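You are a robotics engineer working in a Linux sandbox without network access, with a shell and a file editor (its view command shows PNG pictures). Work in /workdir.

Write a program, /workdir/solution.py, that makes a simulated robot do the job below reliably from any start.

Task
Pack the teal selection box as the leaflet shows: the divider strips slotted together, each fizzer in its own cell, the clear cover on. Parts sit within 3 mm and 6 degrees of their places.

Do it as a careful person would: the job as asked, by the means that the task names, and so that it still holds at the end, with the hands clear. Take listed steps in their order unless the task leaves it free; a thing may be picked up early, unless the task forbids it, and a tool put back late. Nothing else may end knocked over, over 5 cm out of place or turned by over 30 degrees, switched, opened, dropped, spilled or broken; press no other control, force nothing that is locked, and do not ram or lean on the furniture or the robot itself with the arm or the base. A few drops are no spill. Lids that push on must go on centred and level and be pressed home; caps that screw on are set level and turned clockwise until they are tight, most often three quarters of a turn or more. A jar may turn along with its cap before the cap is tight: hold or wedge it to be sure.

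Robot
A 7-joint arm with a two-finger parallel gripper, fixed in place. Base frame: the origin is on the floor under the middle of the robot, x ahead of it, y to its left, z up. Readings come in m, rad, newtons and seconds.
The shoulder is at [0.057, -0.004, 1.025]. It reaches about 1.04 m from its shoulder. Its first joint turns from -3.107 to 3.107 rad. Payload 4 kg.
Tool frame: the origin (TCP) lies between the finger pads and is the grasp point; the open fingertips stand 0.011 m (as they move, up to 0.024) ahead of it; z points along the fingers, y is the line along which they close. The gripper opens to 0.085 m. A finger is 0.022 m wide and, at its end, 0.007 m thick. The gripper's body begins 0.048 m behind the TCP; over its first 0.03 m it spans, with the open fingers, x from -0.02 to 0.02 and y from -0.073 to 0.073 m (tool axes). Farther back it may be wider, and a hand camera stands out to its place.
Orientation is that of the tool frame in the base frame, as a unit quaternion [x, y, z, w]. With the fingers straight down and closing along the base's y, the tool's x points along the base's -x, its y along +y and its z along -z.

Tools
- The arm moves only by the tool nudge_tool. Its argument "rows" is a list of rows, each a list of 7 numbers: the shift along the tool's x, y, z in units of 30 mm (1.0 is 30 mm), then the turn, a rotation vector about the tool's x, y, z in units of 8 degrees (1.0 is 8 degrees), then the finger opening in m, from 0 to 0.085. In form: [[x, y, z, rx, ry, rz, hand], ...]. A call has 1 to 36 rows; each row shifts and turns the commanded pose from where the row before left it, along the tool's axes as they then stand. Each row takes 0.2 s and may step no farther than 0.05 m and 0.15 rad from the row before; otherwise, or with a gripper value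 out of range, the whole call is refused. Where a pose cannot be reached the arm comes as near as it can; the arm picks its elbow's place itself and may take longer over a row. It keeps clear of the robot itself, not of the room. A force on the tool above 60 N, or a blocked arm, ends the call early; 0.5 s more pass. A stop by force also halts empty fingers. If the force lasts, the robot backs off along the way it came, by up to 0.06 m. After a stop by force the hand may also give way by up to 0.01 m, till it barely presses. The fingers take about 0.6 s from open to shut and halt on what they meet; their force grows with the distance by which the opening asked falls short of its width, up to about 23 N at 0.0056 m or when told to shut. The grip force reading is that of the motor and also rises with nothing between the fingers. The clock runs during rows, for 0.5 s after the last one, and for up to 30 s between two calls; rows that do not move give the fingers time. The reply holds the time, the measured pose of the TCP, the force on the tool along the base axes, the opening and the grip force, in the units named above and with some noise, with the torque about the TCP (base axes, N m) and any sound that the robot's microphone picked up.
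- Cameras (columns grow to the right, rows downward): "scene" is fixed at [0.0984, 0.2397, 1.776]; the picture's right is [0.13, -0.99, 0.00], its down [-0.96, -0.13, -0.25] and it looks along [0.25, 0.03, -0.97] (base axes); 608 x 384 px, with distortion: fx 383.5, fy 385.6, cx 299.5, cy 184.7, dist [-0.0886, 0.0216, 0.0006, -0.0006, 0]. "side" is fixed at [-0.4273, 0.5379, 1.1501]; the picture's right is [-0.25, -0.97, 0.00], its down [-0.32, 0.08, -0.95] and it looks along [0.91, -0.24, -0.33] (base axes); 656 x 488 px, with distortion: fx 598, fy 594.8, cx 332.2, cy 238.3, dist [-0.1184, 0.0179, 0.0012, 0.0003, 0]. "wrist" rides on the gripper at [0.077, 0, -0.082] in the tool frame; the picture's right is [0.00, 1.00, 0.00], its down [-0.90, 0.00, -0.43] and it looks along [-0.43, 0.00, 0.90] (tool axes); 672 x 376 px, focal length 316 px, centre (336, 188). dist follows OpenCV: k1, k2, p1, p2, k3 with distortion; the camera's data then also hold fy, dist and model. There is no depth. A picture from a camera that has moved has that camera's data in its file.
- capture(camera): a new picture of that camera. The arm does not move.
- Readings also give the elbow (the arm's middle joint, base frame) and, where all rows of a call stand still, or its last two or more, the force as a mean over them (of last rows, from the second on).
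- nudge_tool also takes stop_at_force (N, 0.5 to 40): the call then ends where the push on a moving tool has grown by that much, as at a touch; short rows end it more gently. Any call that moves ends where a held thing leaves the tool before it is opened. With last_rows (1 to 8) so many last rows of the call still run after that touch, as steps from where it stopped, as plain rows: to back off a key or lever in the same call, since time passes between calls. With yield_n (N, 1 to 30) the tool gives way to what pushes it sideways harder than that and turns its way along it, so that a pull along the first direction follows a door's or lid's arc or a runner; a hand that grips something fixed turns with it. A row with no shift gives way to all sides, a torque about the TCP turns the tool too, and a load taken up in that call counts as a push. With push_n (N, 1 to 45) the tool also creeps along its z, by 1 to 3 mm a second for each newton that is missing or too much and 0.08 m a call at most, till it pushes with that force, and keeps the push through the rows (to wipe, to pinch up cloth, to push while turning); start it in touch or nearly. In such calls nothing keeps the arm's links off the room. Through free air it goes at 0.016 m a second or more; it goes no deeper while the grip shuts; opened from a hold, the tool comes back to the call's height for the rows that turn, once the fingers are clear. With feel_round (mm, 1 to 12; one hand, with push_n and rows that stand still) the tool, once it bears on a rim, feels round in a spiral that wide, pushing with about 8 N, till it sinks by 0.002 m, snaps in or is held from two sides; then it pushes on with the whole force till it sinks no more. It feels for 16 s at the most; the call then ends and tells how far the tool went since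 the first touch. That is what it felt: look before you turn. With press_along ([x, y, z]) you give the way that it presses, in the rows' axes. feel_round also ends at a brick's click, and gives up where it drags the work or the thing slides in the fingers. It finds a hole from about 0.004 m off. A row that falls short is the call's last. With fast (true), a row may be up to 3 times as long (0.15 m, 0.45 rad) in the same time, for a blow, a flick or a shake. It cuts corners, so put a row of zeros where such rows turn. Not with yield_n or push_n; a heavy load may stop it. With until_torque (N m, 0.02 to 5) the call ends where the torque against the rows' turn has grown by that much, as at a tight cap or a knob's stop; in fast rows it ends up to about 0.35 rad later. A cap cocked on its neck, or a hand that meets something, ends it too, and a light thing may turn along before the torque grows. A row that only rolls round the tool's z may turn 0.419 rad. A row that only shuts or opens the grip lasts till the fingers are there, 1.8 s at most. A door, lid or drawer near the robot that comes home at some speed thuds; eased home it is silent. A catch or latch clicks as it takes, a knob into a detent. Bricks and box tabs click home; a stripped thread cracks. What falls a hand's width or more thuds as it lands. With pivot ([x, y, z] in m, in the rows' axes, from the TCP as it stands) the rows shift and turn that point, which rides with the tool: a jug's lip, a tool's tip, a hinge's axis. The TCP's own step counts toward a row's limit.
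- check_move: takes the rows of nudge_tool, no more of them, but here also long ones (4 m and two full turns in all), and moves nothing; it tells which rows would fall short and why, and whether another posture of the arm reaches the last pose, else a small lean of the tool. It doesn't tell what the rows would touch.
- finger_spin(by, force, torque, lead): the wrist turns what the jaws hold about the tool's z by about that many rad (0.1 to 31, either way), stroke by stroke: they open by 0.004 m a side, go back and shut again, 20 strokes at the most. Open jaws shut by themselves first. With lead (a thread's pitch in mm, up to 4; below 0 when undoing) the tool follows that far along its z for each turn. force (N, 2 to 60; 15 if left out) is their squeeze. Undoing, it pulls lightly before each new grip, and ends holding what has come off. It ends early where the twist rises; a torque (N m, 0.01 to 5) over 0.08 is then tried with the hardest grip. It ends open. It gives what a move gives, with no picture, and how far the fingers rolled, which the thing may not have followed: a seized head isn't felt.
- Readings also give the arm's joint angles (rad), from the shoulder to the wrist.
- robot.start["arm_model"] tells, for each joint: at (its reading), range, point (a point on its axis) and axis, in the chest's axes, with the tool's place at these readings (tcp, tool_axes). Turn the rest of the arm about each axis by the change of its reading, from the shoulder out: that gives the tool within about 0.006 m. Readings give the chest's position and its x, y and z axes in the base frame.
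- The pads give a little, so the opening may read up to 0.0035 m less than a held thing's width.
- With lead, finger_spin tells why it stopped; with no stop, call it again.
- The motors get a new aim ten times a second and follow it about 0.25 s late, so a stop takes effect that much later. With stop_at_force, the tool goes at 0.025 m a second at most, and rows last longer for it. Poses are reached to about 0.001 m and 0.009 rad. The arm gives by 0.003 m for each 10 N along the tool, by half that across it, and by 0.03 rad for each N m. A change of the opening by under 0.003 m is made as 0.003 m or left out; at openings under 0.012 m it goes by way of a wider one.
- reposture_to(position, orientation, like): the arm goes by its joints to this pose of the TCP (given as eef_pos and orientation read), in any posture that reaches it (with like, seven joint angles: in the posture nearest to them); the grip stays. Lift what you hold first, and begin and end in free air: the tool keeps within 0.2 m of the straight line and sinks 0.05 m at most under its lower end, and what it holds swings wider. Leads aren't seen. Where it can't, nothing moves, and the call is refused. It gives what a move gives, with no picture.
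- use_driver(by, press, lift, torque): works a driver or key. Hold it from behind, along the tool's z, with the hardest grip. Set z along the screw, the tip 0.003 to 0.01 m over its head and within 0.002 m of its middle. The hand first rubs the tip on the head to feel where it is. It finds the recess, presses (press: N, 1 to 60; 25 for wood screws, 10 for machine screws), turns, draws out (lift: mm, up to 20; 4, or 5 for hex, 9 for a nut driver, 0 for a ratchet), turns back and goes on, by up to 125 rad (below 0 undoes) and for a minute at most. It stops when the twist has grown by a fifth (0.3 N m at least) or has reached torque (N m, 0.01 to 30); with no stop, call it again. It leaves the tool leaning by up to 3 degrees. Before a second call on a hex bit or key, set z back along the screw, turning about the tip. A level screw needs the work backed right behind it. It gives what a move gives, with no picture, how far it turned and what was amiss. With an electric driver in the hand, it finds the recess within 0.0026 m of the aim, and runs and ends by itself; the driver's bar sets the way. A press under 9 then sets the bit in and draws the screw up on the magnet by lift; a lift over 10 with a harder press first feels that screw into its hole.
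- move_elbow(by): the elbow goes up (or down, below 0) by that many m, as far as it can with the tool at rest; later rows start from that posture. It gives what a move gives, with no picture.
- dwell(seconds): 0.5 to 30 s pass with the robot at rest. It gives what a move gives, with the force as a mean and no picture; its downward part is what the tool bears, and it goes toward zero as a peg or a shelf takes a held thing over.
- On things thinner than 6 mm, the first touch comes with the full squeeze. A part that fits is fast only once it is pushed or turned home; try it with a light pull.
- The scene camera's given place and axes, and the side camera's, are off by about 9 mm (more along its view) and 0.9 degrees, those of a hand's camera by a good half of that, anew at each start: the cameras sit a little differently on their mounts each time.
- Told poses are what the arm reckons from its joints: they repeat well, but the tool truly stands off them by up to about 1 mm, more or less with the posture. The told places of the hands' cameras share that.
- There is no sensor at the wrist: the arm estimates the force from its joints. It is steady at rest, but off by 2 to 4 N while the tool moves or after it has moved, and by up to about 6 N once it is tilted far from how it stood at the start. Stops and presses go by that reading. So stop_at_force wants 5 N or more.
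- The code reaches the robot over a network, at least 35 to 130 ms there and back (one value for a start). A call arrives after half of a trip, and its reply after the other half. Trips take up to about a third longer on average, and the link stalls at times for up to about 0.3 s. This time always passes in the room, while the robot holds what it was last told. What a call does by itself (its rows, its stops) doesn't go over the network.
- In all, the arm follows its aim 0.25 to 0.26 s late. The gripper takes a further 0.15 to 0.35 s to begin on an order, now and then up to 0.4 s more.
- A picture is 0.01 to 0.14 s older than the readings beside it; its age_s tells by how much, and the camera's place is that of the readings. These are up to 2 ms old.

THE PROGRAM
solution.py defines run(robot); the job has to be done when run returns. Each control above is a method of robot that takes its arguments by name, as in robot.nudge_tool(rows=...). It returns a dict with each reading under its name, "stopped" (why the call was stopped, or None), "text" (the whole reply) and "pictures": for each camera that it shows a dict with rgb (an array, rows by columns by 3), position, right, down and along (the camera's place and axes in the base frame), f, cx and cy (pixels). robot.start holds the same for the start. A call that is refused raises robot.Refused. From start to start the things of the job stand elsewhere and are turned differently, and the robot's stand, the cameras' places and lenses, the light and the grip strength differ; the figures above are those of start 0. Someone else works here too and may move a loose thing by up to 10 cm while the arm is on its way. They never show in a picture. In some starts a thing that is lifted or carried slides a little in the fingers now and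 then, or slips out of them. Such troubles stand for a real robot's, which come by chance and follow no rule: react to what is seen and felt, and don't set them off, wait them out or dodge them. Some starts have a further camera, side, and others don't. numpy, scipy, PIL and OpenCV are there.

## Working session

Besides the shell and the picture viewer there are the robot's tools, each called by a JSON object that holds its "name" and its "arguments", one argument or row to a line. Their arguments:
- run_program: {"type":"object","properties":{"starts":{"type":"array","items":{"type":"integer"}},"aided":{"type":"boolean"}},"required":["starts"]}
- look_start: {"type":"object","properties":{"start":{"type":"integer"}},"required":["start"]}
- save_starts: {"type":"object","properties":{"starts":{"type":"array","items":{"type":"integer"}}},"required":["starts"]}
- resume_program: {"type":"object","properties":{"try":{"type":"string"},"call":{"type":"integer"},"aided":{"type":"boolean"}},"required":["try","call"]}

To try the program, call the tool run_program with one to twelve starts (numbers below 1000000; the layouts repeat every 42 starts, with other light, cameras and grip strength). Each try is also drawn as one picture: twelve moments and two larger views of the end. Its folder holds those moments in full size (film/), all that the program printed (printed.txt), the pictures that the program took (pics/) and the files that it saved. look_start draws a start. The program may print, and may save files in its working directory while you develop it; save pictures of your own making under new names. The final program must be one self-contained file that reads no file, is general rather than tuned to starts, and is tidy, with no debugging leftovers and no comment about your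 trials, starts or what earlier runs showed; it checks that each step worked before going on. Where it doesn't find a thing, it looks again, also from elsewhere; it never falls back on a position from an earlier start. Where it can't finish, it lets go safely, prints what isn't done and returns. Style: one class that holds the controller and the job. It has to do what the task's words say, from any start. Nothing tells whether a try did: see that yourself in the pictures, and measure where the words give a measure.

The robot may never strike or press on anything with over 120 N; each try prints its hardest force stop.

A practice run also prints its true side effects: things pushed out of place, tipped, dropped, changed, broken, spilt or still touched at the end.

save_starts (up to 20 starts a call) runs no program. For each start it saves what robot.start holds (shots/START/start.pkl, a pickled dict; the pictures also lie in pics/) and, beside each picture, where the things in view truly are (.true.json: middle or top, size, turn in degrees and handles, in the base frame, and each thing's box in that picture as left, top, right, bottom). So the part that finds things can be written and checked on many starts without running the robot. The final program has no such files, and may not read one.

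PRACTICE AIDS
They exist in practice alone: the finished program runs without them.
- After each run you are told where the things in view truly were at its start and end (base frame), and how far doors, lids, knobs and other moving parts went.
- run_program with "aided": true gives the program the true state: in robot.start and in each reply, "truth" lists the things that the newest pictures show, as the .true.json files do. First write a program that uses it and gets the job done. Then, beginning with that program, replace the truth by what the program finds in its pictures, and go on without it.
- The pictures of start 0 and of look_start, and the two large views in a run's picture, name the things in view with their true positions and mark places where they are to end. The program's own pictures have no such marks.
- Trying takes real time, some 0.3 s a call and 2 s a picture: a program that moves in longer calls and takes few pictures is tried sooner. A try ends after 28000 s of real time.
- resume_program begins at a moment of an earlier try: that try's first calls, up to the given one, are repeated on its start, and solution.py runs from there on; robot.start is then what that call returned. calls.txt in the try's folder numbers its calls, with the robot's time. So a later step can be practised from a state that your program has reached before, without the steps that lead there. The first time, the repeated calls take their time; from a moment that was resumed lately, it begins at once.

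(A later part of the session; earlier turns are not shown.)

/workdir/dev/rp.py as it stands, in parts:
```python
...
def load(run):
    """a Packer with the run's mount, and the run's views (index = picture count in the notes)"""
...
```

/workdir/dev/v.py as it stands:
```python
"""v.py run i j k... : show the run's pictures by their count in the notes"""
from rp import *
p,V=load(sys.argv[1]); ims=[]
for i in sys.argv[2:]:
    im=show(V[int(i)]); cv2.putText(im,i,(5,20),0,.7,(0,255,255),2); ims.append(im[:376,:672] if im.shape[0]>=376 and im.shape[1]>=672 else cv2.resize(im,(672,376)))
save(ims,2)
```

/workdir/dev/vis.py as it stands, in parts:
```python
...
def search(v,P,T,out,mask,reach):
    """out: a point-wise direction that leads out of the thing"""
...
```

{"name": "run_program", "arguments": {
  "starts": [42,43,45,46,51,52,66,67],
  "aided": true
}}

```text
start 42: the program ran to its end; ended at 707 s after 430 calls; force stops 0; side effects: none; picture: runs/014_start42/film.png
truly, at the start (base frame, m): selection box middle [0.465, 0.358, 0.754], turned -44.0 degrees; long divider strip middle [0.64, 0.084, 0.758], turned -46.0 degrees; selection box cover middle [0.697, 0.138, 0.774], turned -46.0 degrees; short divider strip middle [0.581, 0.112, 0.758], turned -46.0 degrees; short divider strip middle [0.665, 0.024, 0.758], turned -46.0 degrees; short divider strip middle [0.607, 0.052, 0.758], turned -46.0 degrees; heart fizzer middle [0.25, 0.479, 0.763], turned -51.0 degrees; star fizzer middle [0.388, 0.497, 0.763], turned 32.0 degrees; egg fizzer middle [0.186, 0.436, 0.754], turned 125.0 degrees; round fizzer middle [0.167, 0.556, 0.763], turned -99.0 degrees; clover fizzer middle [0.315, 0.533, 0.763], turned -51.0 degrees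; flower fizzer middle [0.263, 0.576, 0.763], turned 74.0 degrees; square fizzer middle [0.327, 0.603, 0.76], turned -49.0 degrees; hexagon fizzer middle [0.248, 0.646, 0.763], turned 147.0 degrees; strip and cover board middle [0.669, 0.111, 0.748], turned -46.0 degrees; leaflet middle [0.63, 0.475, 0.873], turned -45.0 degrees
truly, at the end (base frame, m): selection box middle [0.467, 0.354, 0.754], turned -43.0 degrees; long divider strip middle [0.468, 0.354, 0.755], turned -43.0 degrees; selection box cover middle [0.467, 0.354, 0.774], turned -42.0 degrees; short divider strip middle [0.467, 0.354, 0.755], turned 47.0 degrees; short divider strip middle [0.429, 0.39, 0.755], turned 47.0 degrees; short divider strip middle [0.505, 0.319, 0.755], turned 47.0 degrees; heart fizzer middle [0.428, 0.426, 0.76], turned -46.0 degrees; star fizzer middle [0.465, 0.395, 0.76], turned 26.0 degrees; egg fizzer middle [0.502, 0.356, 0.76], turned -43.0 degrees; round fizzer middle [0.542, 0.321, 0.76], turned -89.0 degrees; clover fizzer middle [0.391, 0.389, 0.76], turned -43.0 degrees; flower fizzer middle [0.429, 0.354, 0.76], turned 73.0 degrees; square fizzer middle [0.466, 0.32, 0.76], turned -137.0 degrees; hexagon fizzer middle [0.506, 0.283, 0.76], turned 137.0 degrees; leaflet middle [0.63, 0.475, 0.873], turned -45.0 degrees; fizzer board middle [0.263, 0.53, 0.744], turned -51.0 degrees
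truly, parts that move: mould lid turns from 0 (shut) to 172 (open) degrees: -0 at the start, -0 to -0 on the way, -0 at the end; kitchen scale tare button slides from 0 (shut) to 2 (open) mm: -0 at the start, -0 to -0 on the way, -0 at the end
The box is packed.
real 766 s, cpu 28 s, 118 pictures

start 43: the program ran to its end; ended at 486 s after 282 calls; force stops 0; side effects: none; picture: runs/014_start43/film.png
truly, at the start (base frame, m): selection box middle [0.499, 0.41, 0.754], turned -50.0 degrees; long divider strip middle [0.629, 0.169, 0.758], turned -48.0 degrees; selection box cover middle [0.688, 0.222, 0.774], turned -48.0 degrees; short divider strip middle [0.571, 0.199, 0.758], turned -48.0 degrees; short divider strip middle [0.653, 0.108, 0.758], turned -48.0 degrees; short divider strip middle [0.595, 0.138, 0.758], turned -48.0 degrees; heart fizzer middle [0.216, 0.699, 0.759], turned 155.0 degrees; star fizzer middle [0.393, 0.538, 0.763], turned -168.0 degrees; egg fizzer middle [0.172, 0.615, 0.763], turned 144.0 degrees; round fizzer middle [0.265, 0.605, 0.763], turned -47.0 degrees; clover fizzer middle [0.334, 0.584, 0.763], turned -92.0 degrees; flower fizzer middle [0.251, 0.507, 0.763], turned 64.0 degrees; square fizzer middle [0.325, 0.693, 0.756], turned 121.0 degrees; hexagon fizzer middle [0.207, 0.546, 0.763], turned 23.0 degrees; leaflet middle [0.618, 0.557, 0.873], turned -45.0 degrees; strip and cover board middle [0.659, 0.196, 0.748], turned -48.0 degrees
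truly, at the end (base frame, m): selection box middle [0.497, 0.41, 0.754], turned -50.0 degrees; long divider strip middle [0.497, 0.41, 0.755], turned -50.0 degrees; selection box cover middle [0.688, 0.222, 0.774], turned -48.0 degrees; short divider strip middle [0.497, 0.41, 0.755], turned 40.0 degrees; short divider strip middle [0.464, 0.45, 0.755], turned 40.0 degrees; short divider strip middle [0.53, 0.37, 0.755], turned 40.0 degrees; heart fizzer middle [0.468, 0.486, 0.76], turned -54.0 degrees; star fizzer middle [0.501, 0.445, 0.76], turned 168.0 degrees; egg fizzer middle [0.53, 0.404, 0.76], turned -50.0 degrees; round fizzer middle [0.265, 0.605, 0.763], turned -47.0 degrees; clover fizzer middle [0.334, 0.584, 0.763], turned -92.0 degrees; flower fizzer middle [0.251, 0.507, 0.763], turned 64.0 degrees; square fizzer middle [0.325, 0.693, 0.756], turned 121.0 degrees; hexagon fizzer middle [0.207, 0.546, 0.763], turned 23.0 degrees; leaflet middle [0.618, 0.557, 0.873], turned -45.0 degrees; strip and cover board middle [0.659, 0.196, 0.748], turned -48.0 degrees
truly, parts that move: mould lid turns from 0 (shut) to 172 (open) degrees: -0 at the start, -0 to -0 on the way, -0 at the end; kitchen scale tare button slides from 0 (shut) to 2 (open) mm: -0 at the start, -0 to -0 on the way, -0 at the end
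Stopped because the egg fizzer was not found. Not in place: egg fizzer, round fizzer, clover fizzer, flower fizzer, square fizzer, hexagon fizzer, cover.
real 557 s, cpu 32 s, 83 pictures

start 45: the program ran to its end; ended at 879 s after 542 calls; force stops 0; side effects: none; picture: runs/014_start45/film.png
truly, at the start (base frame, m): selection box middle [0.478, 0.374, 0.754], turned -61.0 degrees; long divider strip middle [0.642, 0.166, 0.758], turned -48.0 degrees; selection box cover middle [0.701, 0.219, 0.774], turned -48.0 degrees; short divider strip middle [0.584, 0.196, 0.758], turned -48.0 degrees; short divider strip middle [0.666, 0.105, 0.758], turned -48.0 degrees; short divider strip middle [0.608, 0.135, 0.758], turned -48.0 degrees; heart fizzer middle [0.245, 0.591, 0.763], turned -66.0 degrees; star fizzer middle [0.381, 0.518, 0.763], turned 158.0 degrees; egg fizzer middle [0.199, 0.618, 0.763], turned -45.0 degrees; round fizzer middle [0.34, 0.579, 0.763], turned 75.0 degrees; clover fizzer middle [0.237, 0.497, 0.759], turned 106.0 degrees; flower fizzer middle [0.322, 0.451, 0.763], turned -88.0 degrees; square fizzer middle [0.233, 0.707, 0.76], turned 141.0 degrees; hexagon fizzer middle [0.144, 0.593, 0.76], turned -145.0 degrees; fizzer board middle [0.295, 0.581, 0.744], turned -45.0 degrees; leaflet middle [0.63, 0.546, 0.873], turned -45.0 degrees
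truly, at the end (base frame, m): selection box middle [0.476, 0.374, 0.754], turned -60.0 degrees; long divider strip middle [0.477, 0.374, 0.755], turned -60.0 degrees; selection box cover middle [0.173, 0.566, 0.771], turned -134.0 degrees; short divider strip middle [0.476, 0.375, 0.755], turned 30.0 degrees; short divider strip middle [0.45, 0.419, 0.755], turned 30.0 degrees; short divider strip middle [0.503, 0.329, 0.755], turned 30.0 degrees; heart fizzer middle [0.461, 0.455, 0.76], turned -61.0 degrees; star fizzer middle [0.486, 0.409, 0.76], turned 154.0 degrees; egg fizzer middle [0.513, 0.366, 0.76], turned -59.0 degrees; round fizzer middle [0.54, 0.321, 0.76], turned 77.0 degrees; clover fizzer middle [0.416, 0.43, 0.76], turned 120.0 degrees; flower fizzer middle [0.441, 0.384, 0.76], turned -124.0 degrees; square fizzer middle [0.466, 0.338, 0.76], turned -148.0 degrees; hexagon fizzer middle [0.494, 0.294, 0.76], turned 180.0 degrees; fizzer board middle [0.295, 0.581, 0.744], turned -45.0 degrees; kitchen scale tare button middle [0.302, 0.783, 0.759], slid to -0.0 (shut 0.0, open 0.002)
truly, parts that move: kitchen scale tare button slides from 0 (shut) to 2 (open) mm: -0 at the start, -0 to -0 on the way, -0 at the end
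Stopped because the box could not be seen under the cover. Not in place: cover.
real 1057 s, cpu 39 s, 168 pictures

start 46: the program ran to its end; ended at 610 s after 352 calls; force stops 0; side effects: none; picture: runs/014_start46/film.png
truly, at the start (base frame, m): selection box middle [0.553, 0.252, 0.754], turned -42.0 degrees; long divider strip middle [0.712, 0.028, 0.758], turned -47.0 degrees; selection box cover middle [0.845, 0.019, 0.772], turned 133.0 degrees; short divider strip middle [0.653, 0.057, 0.759], turned -47.0 degrees; short divider strip middle [0.737, -0.032, 0.759], turned -47.0 degrees; short divider strip middle [0.678, -0.003, 0.759], turned -47.0 degrees; heart fizzer middle [0.371, 0.369, 0.763], turned -150.0 degrees; star fizzer middle [0.451, 0.401, 0.763], turned -50.0 degrees; egg fizzer middle [0.264, 0.49, 0.763], turned -50.0 degrees; round fizzer middle [0.369, 0.496, 0.763], turned -50.0 degrees; clover fizzer middle [0.409, 0.448, 0.763], turned -50.0 degrees; flower fizzer middle [0.288, 0.557, 0.761], turned -112.0 degrees; square fizzer middle [0.425, 0.521, 0.756], turned -131.0 degrees; hexagon fizzer middle [0.269, 0.424, 0.763], turned -167.0 degrees; strip and cover board middle [0.741, 0.055, 0.748], turned -47.0 degrees; leaflet middle [0.701, 0.405, 0.873], turned -45.0 degrees
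truly, at the end (base frame, m): selection box middle [0.552, 0.251, 0.754], turned -41.0 degrees; long divider strip middle [0.551, 0.251, 0.755], turned -41.0 degrees; selection box cover middle [0.552, 0.252, 0.774], turned 138.0 degrees; short divider strip middle [0.552, 0.251, 0.755], turned 49.0 degrees; short divider strip middle [0.513, 0.286, 0.755], turned 48.0 degrees; short divider strip middle [0.59, 0.217, 0.755], turned 49.0 degrees; heart fizzer middle [0.512, 0.322, 0.76], turned -45.0 degrees; star fizzer middle [0.55, 0.289, 0.76], turned -38.0 degrees; egg fizzer middle [0.588, 0.254, 0.76], turned -42.0 degrees; round fizzer middle [0.629, 0.22, 0.76], turned -57.0 degrees; clover fizzer middle [0.476, 0.282, 0.76], turned -42.0 degrees; flower fizzer middle [0.515, 0.249, 0.76], turned -105.0 degrees; square fizzer middle [0.554, 0.214, 0.76], turned -130.0 degrees; hexagon fizzer middle [0.592, 0.181, 0.76], turned -162.0 degrees; leaflet middle [0.701, 0.405, 0.873], turned -45.0 degrees; fizzer board middle [0.357, 0.445, 0.744], turned -50.0 degrees
truly, parts that move: mould lid turns from 0 (shut) to 172 (open) degrees: -0 at the start, -0 to -0 on the way, -0 at the end; kitchen scale tare button slides from 0 (shut) to 2 (open) mm: -0 at the start, -0 to -0 on the way, -0 at the end
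The box is packed.
real 690 s, cpu 22 s, 99 pictures

start 51: the program ran to its end; ended at 99 s after 67 calls; force stops 0; side effects: none; picture: runs/014_start51/film.png
truly, at the start (base frame, m): selection box middle [0.53, 0.375, 0.754], turned -45.0 degrees; long divider strip middle [0.663, 0.141, 0.758], turned -43.0 degrees; selection box cover middle [0.794, 0.131, 0.774], turned 142.0 degrees; short divider strip middle [0.602, 0.165, 0.758], turned -43.0 degrees; short divider strip middle [0.692, 0.083, 0.758], turned -43.0 degrees; short divider strip middle [0.631, 0.107, 0.758], turned -43.0 degrees; heart fizzer middle [0.288, 0.579, 0.763], turned -60.0 degrees; star fizzer middle [0.432, 0.497, 0.763], turned -49.0 degrees; egg fizzer middle [0.204, 0.63, 0.754], turned 64.0 degrees; round fizzer middle [0.366, 0.444, 0.763], turned 29.0 degrees; clover fizzer middle [0.364, 0.605, 0.763], turned 52.0 degrees; flower fizzer middle [0.186, 0.566, 0.76], turned 33.0 degrees; square fizzer middle [0.308, 0.64, 0.763], turned -49.0 degrees; hexagon fizzer middle [0.248, 0.52, 0.763], turned -84.0 degrees; fizzer board middle [0.337, 0.541, 0.744], turned -49.0 degrees
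truly, at the end (base frame, m): selection box middle [0.53, 0.375, 0.754], turned -45.0 degrees; long divider strip middle [0.663, 0.141, 0.758], turned -43.0 degrees; selection box cover middle [0.796, 0.132, 0.774], turned 142.0 degrees; short divider strip middle [0.602, 0.165, 0.759], turned -43.0 degrees; short divider strip middle [0.692, 0.083, 0.759], turned -43.0 degrees; short divider strip middle [0.631, 0.107, 0.759], turned -43.0 degrees; heart fizzer middle [0.288, 0.579, 0.763], turned -60.0 degrees; star fizzer middle [0.432, 0.497, 0.763], turned -49.0 degrees; egg fizzer middle [0.204, 0.63, 0.754], turned 64.0 degrees; round fizzer middle [0.366, 0.444, 0.763], turned 29.0 degrees; clover fizzer middle [0.364, 0.605, 0.763], turned 52.0 degrees; flower fizzer middle [0.186, 0.566, 0.76], turned 33.0 degrees; square fizzer middle [0.308, 0.64, 0.763], turned -49.0 degrees; hexagon fizzer middle [0.248, 0.52, 0.763], turned -84.0 degrees; strip and cover board middle [0.69, 0.17, 0.748], turned -43.0 degrees; measuring jug middle [0.948, 0.205, 0.812], turned -45.0 degrees
truly, parts that move: mould lid turns from 0 (shut) to 172 (open) degrees: -0 at the start, -0 to -0 on the way, -0 at the end
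Stopped because the long strip could not be seated. Not in place: long strip, middle strip, left strip, right strip, heart fizzer, star fizzer, egg fizzer, round fizzer, clover fizzer, flower fizzer, square fizzer, hexagon fizzer, cover.
real 122 s, cpu 8 s, 23 pictures

start 52: the program ran to its end; ended at 475 s after 287 calls; force stops 0; side effects: none; picture: runs/014_start52/film.png
truly, at the start (base frame, m): selection box middle [0.498, 0.419, 0.754], turned 48.0 degrees; long divider strip middle [0.663, 0.209, 0.758], turned -47.0 degrees; selection box cover middle [0.721, 0.263, 0.774], turned -47.0 degrees; short divider strip middle [0.605, 0.238, 0.758], turned -47.0 degrees; short divider strip middle [0.688, 0.149, 0.758], turned -47.0 degrees; short divider strip middle [0.629, 0.178, 0.758], turned -47.0 degrees; heart fizzer middle [0.365, 0.535, 0.763], turned -96.0 degrees; star fizzer middle [0.292, 0.768, 0.76], turned -62.0 degrees; egg fizzer middle [0.253, 0.604, 0.763], turned 99.0 degrees; round fizzer middle [0.328, 0.668, 0.763], turned -83.0 degrees; clover fizzer middle [0.395, 0.634, 0.763], turned -123.0 degrees; flower fizzer middle [0.218, 0.673, 0.763], turned -44.0 degrees; square fizzer middle [0.287, 0.524, 0.76], turned -130.0 degrees; hexagon fizzer middle [0.339, 0.471, 0.76], turned 39.0 degrees; fizzer board middle [0.331, 0.617, 0.744], turned -45.0 degrees
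truly, at the end (base frame, m): selection box middle [0.498, 0.419, 0.754], turned 47.0 degrees; long divider strip middle [0.498, 0.419, 0.755], turned 47.0 degrees; selection box cover middle [0.72, 0.262, 0.774], turned -47.0 degrees; short divider strip middle [0.498, 0.419, 0.755], turned -43.0 degrees; short divider strip middle [0.463, 0.381, 0.755], turned -43.0 degrees; short divider strip middle [0.534, 0.457, 0.755], turned -43.0 degrees; heart fizzer middle [0.426, 0.379, 0.76], turned 45.0 degrees; star fizzer middle [0.458, 0.421, 0.76], turned -20.0 degrees; egg fizzer middle [0.496, 0.455, 0.76], turned 45.0 degrees; round fizzer middle [0.532, 0.494, 0.76], turned -106.0 degrees; clover fizzer middle [0.493, 0.413, 0.782], turned -89.0 degrees; flower fizzer middle [0.218, 0.673, 0.763], turned -44.0 degrees; square fizzer middle [0.287, 0.524, 0.76], turned -130.0 degrees; hexagon fizzer middle [0.338, 0.471, 0.76], turned 40.0 degrees; leaflet middle [0.661, 0.583, 0.873], turned -45.0 degrees; fizzer board middle [0.331, 0.617, 0.744], turned -45.0 degrees
truly, parts that move: kitchen scale tare button slides from 0 (shut) to 2 (open) mm: -0 at the start, -0 to -0 on the way, -0 at the end
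Stopped because the box could not be seen under the clover fizzer. Not in place: clover fizzer, flower fizzer, square fizzer, hexagon fizzer, cover.
real 532 s, cpu 17 s, 86 pictures

start 66: the program ran to its end; ended at 627 s after 391 calls; force stops 0; side effects: none; picture: runs/014_start66/film.png
truly, at the start (base frame, m): selection box middle [0.511, 0.299, 0.754], turned 153.0 degrees; long divider strip middle [0.678, 0.053, 0.758], turned -41.0 degrees; selection box cover middle [0.73, 0.113, 0.774], turned -41.0 degrees; short divider strip middle [0.617, 0.076, 0.758], turned -41.0 degrees; short divider strip middle [0.709, -0.004, 0.758], turned -41.0 degrees; short divider strip middle [0.648, 0.019, 0.758], turned -41.0 degrees; heart fizzer middle [0.328, 0.438, 0.763], turned -21.0 degrees; star fizzer middle [0.377, 0.482, 0.763], turned 58.0 degrees; egg fizzer middle [0.266, 0.391, 0.761], turned 123.0 degrees; round fizzer middle [0.321, 0.528, 0.763], turned -45.0 degrees; clover fizzer middle [0.362, 0.571, 0.76], turned 21.0 degrees; flower fizzer middle [0.216, 0.439, 0.76], turned 124.0 degrees; square fizzer middle [0.232, 0.556, 0.763], turned -33.0 degrees; hexagon fizzer middle [0.262, 0.468, 0.763], turned -45.0 degrees; fizzer board middle [0.314, 0.476, 0.744], turned -45.0 degrees; kitchen scale tare button middle [0.337, 0.677, 0.759], slid to -0.0 (shut 0.0, open 0.002)
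truly, at the end (base frame, m): selection box middle [0.509, 0.298, 0.754], turned 154.0 degrees; long divider strip middle [0.509, 0.299, 0.755], turned -26.0 degrees; selection box cover middle [0.509, 0.299, 0.774], turned -26.0 degrees; short divider strip middle [0.509, 0.298, 0.755], turned 64.0 degrees; short divider strip middle [0.556, 0.275, 0.755], turned 64.0 degrees; short divider strip middle [0.463, 0.322, 0.755], turned 64.0 degrees; heart fizzer middle [0.567, 0.24, 0.76], turned 152.0 degrees; star fizzer middle [0.519, 0.263, 0.76], turned 84.0 degrees; egg fizzer middle [0.475, 0.286, 0.76], turned 154.0 degrees; round fizzer middle [0.428, 0.309, 0.76], turned -44.0 degrees; clover fizzer middle [0.591, 0.287, 0.76], turned -26.0 degrees; flower fizzer middle [0.545, 0.31, 0.76], turned 93.0 degrees; square fizzer middle [0.499, 0.334, 0.76], turned -27.0 degrees; hexagon fizzer middle [0.451, 0.357, 0.76], turned -26.0 degrees; leaflet middle [0.666, 0.44, 0.873], turned -45.0 degrees; fizzer board middle [0.314, 0.476, 0.744], turned -45.0 degrees
truly, parts that move: kitchen scale tare button slides from 0 (shut) to 2 (open) mm: -0 at the start, -0 to -0 on the way, -0 at the end; mould lid turns from 0 (shut) to 172 (open) degrees: -0 at the start, -0 to -0 on the way, -0 at the end
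The box is packed.
real 683 s, cpu 20 s, 104 pictures

start 67: the program ran to its end; ended at 694 s after 418 calls; force stops 0; side effects: none; picture: runs/014_start67/film.png
truly, at the start (base frame, m): selection box middle [0.534, 0.451, 0.754], turned -47.0 degrees; long divider strip middle [0.673, 0.218, 0.758], turned -45.0 degrees; selection box cover middle [0.729, 0.274, 0.774], turned -45.0 degrees; short divider strip middle [0.614, 0.245, 0.758], turned -45.0 degrees; short divider strip middle [0.7, 0.159, 0.758], turned -45.0 degrees; short divider strip middle [0.641, 0.186, 0.758], turned -45.0 degrees; heart fizzer middle [0.35, 0.452, 0.758], turned -7.0 degrees; star fizzer middle [0.395, 0.556, 0.763], turned -46.0 degrees; egg fizzer middle [0.306, 0.55, 0.763], turned -47.0 degrees; round fizzer middle [0.346, 0.677, 0.763], turned 43.0 degrees; clover fizzer middle [0.383, 0.616, 0.763], turned -52.0 degrees; flower fizzer middle [0.356, 0.514, 0.763], turned -52.0 degrees; square fizzer middle [0.276, 0.772, 0.755], turned 35.0 degrees; hexagon fizzer middle [0.255, 0.602, 0.763], turned -158.0 degrees; fizzer board middle [0.331, 0.614, 0.744], turned -52.0 degrees
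truly, at the end (base frame, m): selection box middle [0.534, 0.452, 0.754], turned -47.0 degrees; long divider strip middle [0.534, 0.451, 0.755], turned -47.0 degrees; selection box cover middle [0.534, 0.452, 0.774], turned -47.0 degrees; short divider strip middle [0.534, 0.452, 0.755], turned 43.0 degrees; short divider strip middle [0.499, 0.49, 0.755], turned 43.0 degrees; short divider strip middle [0.57, 0.413, 0.755], turned 43.0 degrees; heart fizzer middle [0.5, 0.526, 0.76], turned -48.0 degrees; star fizzer middle [0.537, 0.49, 0.76], turned -44.0 degrees; egg fizzer middle [0.571, 0.45, 0.76], turned -47.0 degrees; round fizzer middle [0.607, 0.413, 0.76], turned 43.0 degrees; clover fizzer middle [0.462, 0.49, 0.76], turned -46.0 degrees; flower fizzer middle [0.497, 0.453, 0.76], turned -48.0 degrees; square fizzer middle [0.531, 0.415, 0.76], turned -139.0 degrees; hexagon fizzer middle [0.569, 0.377, 0.76], turned -169.0 degrees; leaflet middle [0.666, 0.581, 0.873], turned -45.0 degrees; fizzer board middle [0.331, 0.614, 0.744], turned -52.0 degrees
truly, parts that move: kitchen scale tare button slides from 0 (shut) to 2 (open) mm: -0 at the start, -0 to -0 on the way, -0 at the end
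The box is packed.
real 729 s, cpu 25 s, 113 pictures
```

```bash
cd /workdir/runs; echo 51; cut -c1-200 014_start51/notes.txt | head -20; echo 52; tail -22 014_start52/notes.txt | cut -c1-170; echo 45; sed -n '/cover spot/,$p' 014_start45/notes.txt | cut -c1-190 | head -24; echo 43; sed -n '/egg/,$p' 014_start43/notes.txt | cut -c1-190 | head -22
```

```text
51
21/9 calibration [2.42 -1.24 1.66] [-0.34 0.57 0.0606] [0.99 0.91 1.00 0.89 1.00 1.00 1.00] 0.20 <529.1 374.4 740.0 | 0.00 0.00 134.99>
23/10 label 0.90 0.00
25/11 rack 0.81 <659.9 141.0 769.5 | 0.00 0.00 -43.01>
27/12 strip long strip <661.0 140.7 769.5 | 0.00 0.00 -42.69> 1.00 <1.0 0.6 -0.0 | -0.00 0.00 0.32> | true-est [2.00 0.30 -0.50] yaw -0.3 tilt 0/0.0
29/13 strip long strip <661.1 140.9 769.5 | 0.00 0.00 -42.76> 0.91 <-0.1 0.2 -0.0 | 0.00 0.00 -0.07> | true-est [1.90 0.10 -0.50] yaw -0.2 tilt 0/0.0
31/13 STOP stopped in row 4: the force on the tool changed by as much as was asked; the commanded pose now lies on the row's line, as far along as the tool got
31/13 short <0.5 -0.5 -20.0 | -0.04 -0.11 0.16> [0.48 1.08 0.73 1.04 -0.68 1.24 -0.57]
31/13 at grasp <0.5 -0.5 -20.0 | -0.04 -0.11 0.16>
31/13 missed 0.0140 0.0030
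36/14 rack 0.80 <661.1 141.0 769.5 | 0.00 0.00 -43.01>
38/15 strip long strip <661.0 140.9 769.5 | 0.00 0.00 -42.73> 0.99 <-0.1 -0.1 -0.0 | -0.00 0.00 0.29> | true-est [2.00 0.10 -0.50] yaw -0.3 tilt 0/0.0
40/16 strip long strip <661.2 140.4 769.5 | 0.00 0.00 -42.69> 0.93 <0.6 -0.2 0.0 | 0.00 0.00 0.04> | true-est [1.80 0.60 -0.50] yaw -0.3 tilt 0/0.0
42/16 STOP stopped in row 3: the force on the tool changed by as much as was asked; the commanded pose now lies on the row's line, as far along as the tool got
42/16 short <-0.3 0.4 -19.6 | 0.11 -0.04 -0.13> [0.31 1.01 0.29 1.03 -0.27 1.13 -0.77]
42/16 at grasp <-0.3 0.4 -19.6 | 0.11 -0.04 -0.13>
42/16 missed 0.0140 0.0030
46/17 rack 0.79 <661.1 141.0 769.5 | 0.00 0.00 -43.01>
48/18 strip long strip <660.8 140.9 769.5 | 0.00 0.00 -42.74> 1.00 <-0.1 -0.3 0.0 | -0.00 0.00 0.27> | true-est [2.20 0.10 -0.50] yaw -0.3 tilt 0/0.0
50/19 strip long strip <660.8 141.0 769.5 | 0.00 0.00 -42.76> 0.94 <-0.1 0.0 -0.0 | 0.00 0.00 -0.02> | true-est [2.20 0.00 -0.50] yaw -0.2 tilt 0/0.0
52/19 STOP stopped in row 3: the force on the tool changed by as much as was asked; the commanded pose now lies on the row's line, as far along as the tool got
52
255/73 box 0.80 [0.30 0.78] <-0.6 0.1 -0.0 | -0.00 -0.00 -0.30>
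255/73 box 0.80 [0.30 0.78] <-0.6 0.1 -0.0 | -0.00 -0.00 -0.31>
259/75 held clover fizzer <465.0 341.8 806.6 | 1.61 3.90 47.06> 0.98 <-1.0 0.1 -0.4 | 2.90 2.90 -0.32> | true-est [-1.00 1.20 0.40] yaw -0.2 tilt 0/4.1
259/75 box 0.80 [0.25 0.78] <-1.0 -0.4 -0.0 | -0.00 -0.00 0.02>
259/75 box 0.80 [0.25 0.78] <-1.1 -0.4 -0.0 | -0.00 -0.00 0.02>
263/77 held clover fizzer <465.4 342.8 806.4 | 1.65 3.97 47.11> 0.98 <-1.0 0.1 -0.4 | 2.93 2.92 -0.25> | true-est [-1.40 1.20 0.60] yaw -0.2 tilt 0/4.2
263/77 box 0.80 [0.30 0.78] <-0.9 -0.6 -0.0 | -0.00 -0.00 0.01>
263/77 box 0.80 [0.35 0.78] <-1.0 -0.6 -0.0 | -0.00 -0.00 0.02>
267/79 held clover fizzer <465.5 343.0 806.5 | 1.32 4.16 46.96> 0.98 <-0.9 0.1 -0.3 | 2.95 2.94 -0.24> | true-est [-1.50 1.00 0.50] yaw -0.1 tilt 0/4.2
267/79 box 0.80 [0.30 0.78] <-1.1 -0.2 -0.0 | -0.00 -0.00 0.03>
267/79 box 0.80 [0.30 0.78] <-1.2 -0.2 -0.0 | -0.00 -0.00 0.03>
271/81 held clover fizzer <466.0 342.8 806.7 | 1.46 4.13 46.90> 0.98 <-0.9 0.1 -0.4 | 2.95 2.95 -0.30> | true-est [-1.00 0.20 0.30] yaw 0.0 tilt 0/4.3
271/81 box 0.80 [0.30 0.78] <-1.2 -0.2 -0.0 | -0.00 -0.00 0.09>
271/81 box 0.80 [0.30 0.78] <-1.2 -0.2 -0.0 | -0.00 -0.00 0.09>
275/83 held clover fizzer <466.0 342.5 806.1 | 1.52 3.85 47.18> 0.97 <-0.9 0.1 -0.4 | 2.92 2.91 -0.22> | true-est [-1.00 1.50 0.90] yaw -0.3 tilt 0/4.0
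275/83 box 0.80 [0.30 0.78] <-1.3 -0.4 -0.0 | -0.00 -0.00 0.10>
275/83 box 0.80 [0.30 0.78] <-1.3 -0.4 -0.0 | -0.00 -0.00 0.10>
279/85 held clover fizzer <465.9 342.7 806.3 | 1.33 4.00 47.27> 0.99 <-0.9 0.0 -0.4 | 2.95 2.95 -0.18> | true-est [-0.90 0.30 0.70] yaw -0.4 tilt 0/4.1
279/85 box 0.80 [0.30 0.78] <-1.0 -0.0 -0.0 | -0.00 -0.00 0.04>
279/85 box 0.80 [0.30 0.78] <-1.0 -0.0 -0.0 | -0.00 -0.00 0.04>
284/86 STOP stopped in row 12: the force on the tool changed by as much as was asked; the commanded pose now lies on the row's line, as far along as the tool got
284/86 short <19.3 -0.7 -68.4 | -0.00 -0.00 0.00> [0.64 0.77 -0.18 1.59 0.22 0.56 -0.13]
45
378/105 cover spot 0.95 <702.0 218.9 747.5 | 0.00 0.00 132.00>
385/108 cover cover <702.1 219.7 747.7 | -0.02 -0.17 132.43> 0.91 | true-est [-1.10 0.30 -0.20] yaw -0.4 tilt 0/0.1
388/109 before grasp cover <702.0 219.6 747.7 | -0.02 -0.17 132.43> 0.77 <-0.0 0.2 -0.0 | -0.00 0.00 0.00> | true-est [-0.90 0.50 -0.20] yaw -0.4 tilt 0/0.1
390/109 at grasp <-0.1 0.4 -0.5 | -0.02 -0.08 0.27>
391/109 gripped cover <701.7 219.3 747.7 | -0.02 -0.17 132.43> 0.0161 0.0180 36.40 <-10.5 -0.0 64.6 | -0.35 165.08 -0.03> | true-est [-0.70 0.80 -0.20] yaw -0.4 tilt 0/0.1
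395/110 held cover <476.3 374.2 807.0 | 0.43 0.48 120.44> 0.93 <0.2 0.2 -5.2 | 0.17 -0.10 0.20> | true-est [-0.50 0.70 -0.50] yaw -0.4 tilt 0/0.5
395/110 box 0.23 [0.26 0.21] <0.3 -0.4 0.0 | 0.00 0.00 0.06>
395/110 box 0.23 [0.26 0.21] <0.3 -0.4 0.0 | 0.00 0.00 0.07>
406/114 held cover <477.1 375.1 812.9 | -0.06 -0.14 120.13> 0.93 <0.0 0.0 0.0 | 0.03 -0.01 -0.03> | true-est [-0.10 0.90 -0.40] yaw -0.1 tilt 0/0.0
406/114 box 0.38 [0.71 0.21] <0.0 -0.4 0.0 | 0.00 0.00 0.14>
406/114 box 0.37 [0.69 0.21] <0.0 -0.5 0.0 | 0.00 -0.00 0.16>
416/118 held cover <477.2 373.7 813.3 | -0.18 0.34 120.21> 0.93 <-0.0 0.0 -0.1 | 0.00 0.07 -0.01> | true-est [-0.20 0.20 -0.80] yaw -0.2 tilt 0/0.3
416/118 box 0.19 [0.25 0.16] <-0.0 -0.6 0.0 | 0.00 0.00 0.10>
416/118 box 0.20 [0.25 0.17] <-0.1 -0.8 0.0 | -0.00 -0.00 0.20>
426/122 held cover <477.2 374.6 813.3 | 0.28 -0.16 120.01> 0.93 <0.1 0.0 0.1 | 0.06 -0.07 -0.00> | true-est [-0.30 0.50 -0.80] yaw -0.0 tilt 0/0.2
426/122 box 0.37 [0.74 0.19] <0.6 -0.5 0.0 | 0.00 0.00 0.14>
426/122 box 0.37 [0.74 0.19] <0.6 -0.5 0.0 | 0.00 0.00 0.16>
436/126 held cover <477.1 373.6 813.4 | -0.12 0.03 120.02> 0.94 <0.1 -0.0 -0.0 | -0.11 -0.03 -0.03> | true-est [-0.00 0.30 -0.90] yaw -0.0 tilt 0/0.0
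436/126 box 0.16 [0.14 0.17] <0.5 -0.6 0.0 | 0.00 -0.00 0.10>
436/126 box 0.16 [0.14 0.17] <0.4 -0.7 0.0 | -0.00 -0.00 0.19>
445/129 STOP stopped in row 7: the held thing left the tool; the commanded pose is now the measured one
445/129 short <1.2 0.6 0.5 | -0.02 0.12 0.11> [0.92 0.79 0.0860 1.23 0.20 1.21 -1.98]
446/129 LOST cover <473.9 378.5 883.3 | 148.49 -85.57 20.05>
452/131 box 0.00 [0.00 0.00] <-0.0 0.0 0.0 | 0.00 0.00 0.00>
43
214/60 fizzer egg fizzer <173.4 615.1 763.3 | 0.00 0.00 143.46> 0.88 | true-est [-1.40 -0.10 -0.30] yaw 0.5 tilt 0/0.0
214/60 misplacement egg fizzer <173.4 615.1 763.3 | 0.00 0.00 143.46> <-391.3 -146.8 3.3 | 0.00 -0.00 -166.56> | true-est [-1.40 -0.10 -0.30] yaw 0.5 tilt 0/0.0
214/60 grasp 3.54 <170.5 611.2 791.0 | -76.88 152.67 6.73> <0.0 0.0 28.1 | -122.05 -122.05 10.68> [0.0303 0.0433 True]
217/61 before grasp egg fizzer <172.3 615.4 763.3 | 0.00 0.00 142.88> 0.83 <1.0 0.4 0.0 | -0.00 -0.00 -0.57> | true-est [-0.30 -0.40 -0.30] yaw 1.1 tilt 0/0.0
219/61 at grasp <0.4 0.4 -0.4 | -0.00 -0.00 0.22>
220/61 gripped egg fizzer <172.0 615.6 763.3 | 0.00 0.00 142.88> 0.0307 0.0303 38.90 <-0.2 0.0 28.8 | -121.83 -122.24 10.66> | true-est [0.00 -0.60 -0.30] yaw 1.1 tilt 0/0.0
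225/62 held egg fizzer <536.1 408.0 806.5 | 6.93 -3.31 -49.80> 0.91 <0.1 -2.5 -1.4 | 7.60 -0.07 -0.07> | true-est [-0.10 1.00 1.50] yaw 0.9 tilt 0/7.4
225/62 box 0.98 [1.00 0.97] <0.7 -0.2 0.0 | -0.00 0.00 0.07>
228/63 held egg fizzer <528.0 400.5 806.6 | 1.88 -1.15 -49.67> 0.82 <-0.0 -0.4 -0.1 | 1.86 -0.01 0.06> | true-est [1.00 1.50 1.40] yaw 0.7 tilt 7/2.1
228/63 box 0.99 [1.00 0.99] <0.0 -0.0 0.0 | -0.00 0.00 -0.08>
230/63 STOP stopped in row 9: the force on the tool changed by as much as was asked; the commanded pose now lies on the row's line, as far along as the tool got
230/63 short <-0.8 0.4 -7.3 | -0.17 0.17 0.17> [0.75 1.36 0.38 0.26 -0.36 1.84 0.0470]
230/63 placed <-9.6 0.4 -10.8 | -0.17 0.17 0.17> <-7.8 0.4 -5.0 | -0.17 0.17 0.17>
242/66 fits [[27 0.53 0.52] [5 0.53 0.50] [20 0.52 0.49] [5 0.51 0.48] [6 0.50 0.47] [149 0.50 0.47] [5 0.49 0.46]]
242/66 fizzer egg fizzer <531.2 400.5 768.3 | -27.28 -3.14 -43.32> 0.53 | true-est [-1.20 3.50 -8.30] yaw -8.5 tilt 0/26.8
244/67 leads [[1.00 [0.53 0.40 0.76]]]
251/70 fits [[4 0.64 0.61] [30 0.57 0.59] [31 0.58 0.59] [6 0.62 0.59] [23 0.61 0.58] [156 0.59 0.51] [152 0.57 0.50]]
251/70 fizzer egg fizzer <531.5 403.7 765.0 | -0.00 -0.00 -50.54> 0.56 | true-est [-1.50 0.30 -5.00] yaw 0.5 tilt 0/0.0
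253/71 leads [[1.00 [0.53 0.40 0.76]]]
260/74 fits [[26 0.53 0.53] [25 0.53 0.52] [5 0.51 0.48] [17 0.48 0.48] [4 0.50 0.47] [152 0.50 0.47] [6 0.49 0.46]]
260/74 fizzer egg fizzer <530.9 400.9 768.0 | -26.64 -1.55 -44.28> 0.53 | true-est [-0.90 3.10 -8.00] yaw -7.3 tilt 0/26.0
262/75 leads []
```

```bash
cd /workdir/dev; cat > slides.py <<'E'
import sys,glob,re,numpy as np
for d in sorted(glob.glob('/workdir/runs/%s_*'%sys.argv[1])):
    first=False
    for l in open(d+'/notes.txt'):
        if ' gripped ' in l: first=True
        if 'LOST' in l or 'left the tool' in l or 'missed' in l or 'SOUND' in l: print(d[-4:],l[:130].strip())
        if ' held ' in l and '<' in l and 'STOP' not in l:
            m=re.findall(r'<([^>]*)>',l); s=[float(x) for x in m[1].replace('|','').split()]
            t=re.search(r'true-est \[([^\]]*)\].*tilt (\S+)',l)
            if t:
                e=[float(x) for x in t.group(1).split()]
                if abs(s[2]+e[2])>1.8 or np.linalg.norm(s[:3])>2.3 or int(t.group(2).split('/')[0])>2: print(d[-4:],'first' if first else 'later',l.split('<')[0],'slide',s,'true-est',e,t.group(2))
            elif np.linalg.norm(s[:3])>2.3: print(d[-4:],l[:170].strip())
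            first=False
E
python3 slides.py 014; python3 - <<'E'
import pickle,numpy as np
L=pickle.load(open('/workdir/runs/014_start51/log.pkl','rb'))['log']
for i in (26,27,28,29,30,31,32,39,40,41,42): print(i+1,L[i][0],len(L[i][1].get('rows',[])),L[i][2].get('ft_force'),L[i][2].get('eef_pos'))
print(L[30][2]['text'][:600])
E
python3 v.py 014_45 110 114 >/dev/null; cp m.png m2.png; python3 v.py 014_43 62 64 65 66
```

```text
rt42 230/65 missed 0.00 0.0348
rt42 first 269/76 held clover fizzer  slide [-0.4, -0.3, 0.1, -3.69, 3.71, -0.34] true-est [-1.0, -0.2, 1.8] 0/5.3
rt42 first 343/96 held hexagon fizzer  slide [-1.7, -1.0, -1.9, -0.72, 1.32, 0.38] true-est [0.7, 0.4, 2.9] 0/1.7
rt42 355/98 missed 0.0224 0.0338
rt42 372/103 missed 0.00 0.0338
rt43 first 36/14 held long strip  slide [1.1, -0.3, 0.0, -0.0, 0.0, 0.05] true-est [-1.4, 0.6, -2.4] 2/0.2
rt43 later 38/15 held long strip  slide [0.0, -0.0, 0.0, -0.0, 0.0, 0.03] true-est [-1.2, 0.5, -2.5] 3/0.2
rt43 later 109/35 held right strip  slide [-0.5, 0.1, 0.0, 0.0, -0.0, 0.03] true-est [-1.7, -0.7, -2.1] 3/0.1
rt43 first 225/62 held egg fizzer  slide [0.1, -2.5, -1.4, 7.6, -0.07, -0.07] true-est [-0.1, 1.0, 1.5] 0/7.4
rt43 later 228/63 held egg fizzer  slide [-0.0, -0.4, -0.1, 1.86, -0.01, 0.06] true-est [1.0, 1.5, 1.4] 7/2.1
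rt45 first 204/58 held egg fizzer  slide [0.3, -1.6, -2.2, 2.35, 0.07, 0.33] true-est [1.0, 1.5, 2.0] 0/2.2
rt45 246/69 missed 0.00 0.0348
rt45 first 285/79 held clover fizzer  slide [-1.6, -1.7, -2.0, -0.95, 0.94, -0.25] true-est [-0.3, 2.6, 2.5] 1/1.3
rt45 first 331/91 held square fizzer  slide [0.3, -0.2, 1.1, -0.04, 0.84, 0.09] true-est [-0.3, 0.2, -0.1] 3/1.0
rt45 first 395/110 held cover  slide [0.2, 0.2, -5.2, 0.17, -0.1, 0.2] true-est [-0.5, 0.7, -0.5] 0/0.5
rt45 445/129 STOP stopped in row 7: the held thing left the tool; the commanded pose is now the measured one
rt45 446/129 LOST cover <473.9 378.5 883.3 | 148.49 -85.57 20.05>
rt45 later 478/141 held cover  slide [-0.1, -0.3, -4.4, 0.1, 0.02, -0.1] true-est [-0.2, -0.1, -0.0] 0/0.3
rt46 135/42 STOP stopped in row 8: the held thing left the tool; the commanded pose is now the measured one
rt46 136/42 LOST heart fizzer <427.3 349.5 836.4 | -145.21 -106.17 0.18>
rt46 first 151/47 held heart fizzer  slide [1.9, 0.3, -1.4, 0.04, -0.33, -0.47] true-est [-2.0, 1.5, 2.5] 0/0.4
rt51 31/13 missed 0.0140 0.0030
rt51 42/16 missed 0.0140 0.0030
rt51 52/19 missed 0.0140 0.0030
rt51 62/22 missed 0.0140 0.0030
rt52 first 141/44 held heart fizzer  slide [-4.0, -0.2, -2.4, -0.02, -1.11, 0.36] true-est [0.7, 2.5, 2.2] 0/0.8
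rt52 later 143/45 held heart fizzer  slide [-0.3, -0.0, -0.2, -0.03, -0.21, 0.04] true-est [1.3, 3.3, 2.6] 1/0.4
rt66 first 147/44 held heart fizzer  slide [1.5, 0.4, -1.7, 0.06, -0.81, -0.76] true-est [2.0, 0.1, 1.4] 0/1.1
rt66 first 207/58 held egg fizzer  slide [0.1, 3.5, -2.1, -5.33, 0.0, 0.08] true-est [1.9, 3.9, 1.7] 1/5.3
rt66 later 209/59 held egg fizzer  slide [-0.0, 0.1, -0.1, -0.17, 0.01, 0.01] true-est [3.0, 3.9, 1.5] 4/0.5
rt66 first 290/79 held flower fizzer  slide [-3.7, -2.2, -2.9, 0.5, -1.01, -0.58] true-est [4.8, 1.7, 2.4] 1/1.3
rt66 later 292/80 held flower fizzer  slide [-0.4, -0.4, -0.4, 0.8, -1.41, -0.04] true-est [5.4, 1.7, 3.0] 0/1.7
rt67 152/45 STOP stopped in row 2: the held thing left the tool; the commanded pose is now the measured one
rt67 153/45 LOST heart fizzer <499.4 525.8 799.6 | 71.63 164.63 0.72>
rt67 first 301/83 held square fizzer  slide [0.8, -0.3, 0.7, 0.01, -1.15, 0.23] true-est [0.5, 0.6, -1.7] 90/1.2
27 capture 0 None None
28 nudge_tool 3 [-3.7, -2.7, -2.8] [0.6862, 0.1195, 0.8071]
29 capture 0 None None
30 nudge_tool 1 [-2.7, -2.5, -1.9] [0.6864, 0.1184, 0.8011]
31 nudge_tool 7 [-2.0, -0.7, -0.7] [0.6869, 0.1188, 0.801]
32 nudge_tool 2 [-1.8, -0.7, -0.6] [0.6869, 0.1188, 0.801]
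33 nudge_tool 4 [-1.4, -2.1, -2.3] [0.6865, 0.1186, 0.836]
40 capture 0 None None
41 nudge_tool 1 [-1.1, -0.7, -1.0] [0.6864, 0.1183, 0.8011]
42 nudge_tool 6 [-1.6, -0.3, -1.8] [0.6863, 0.1185, 0.8009]
43 nudge_tool 2 [-1.2, -0.3, -1.9] [0.6864, 0.1185, 0.801]
time_s: 46.1
eef_pos: [0.6869, 0.1188, 0.801]
orientation: [0.931, -0.366, -0.001, 0.0]
ft_force: [-2.0, -0.7, -0.7]
moment: [-0.08, -0.34, 0.13]
grip_width: 0.014
finger_force: 0.0
joint angles: [0.476, 1.084, 0.73, 1.037, -0.675, 1.236, -0.571]
elbow: [0.3962, 0.1651, 1.2179]
joints allow a turn about the tool's z of: [2.618, -4.363]
chest position: [-0.0, 0.0001, 1.0246]
chest axes: [[1.0, 0.0, 0.0], [0.0, 1.0, 0.0], [0.0, 0.0, 1.0]]
stopped in row 4: the force on the tool changed by as much as was asked; the commanded pose now lies on the row's line, as far along as the tool got
```

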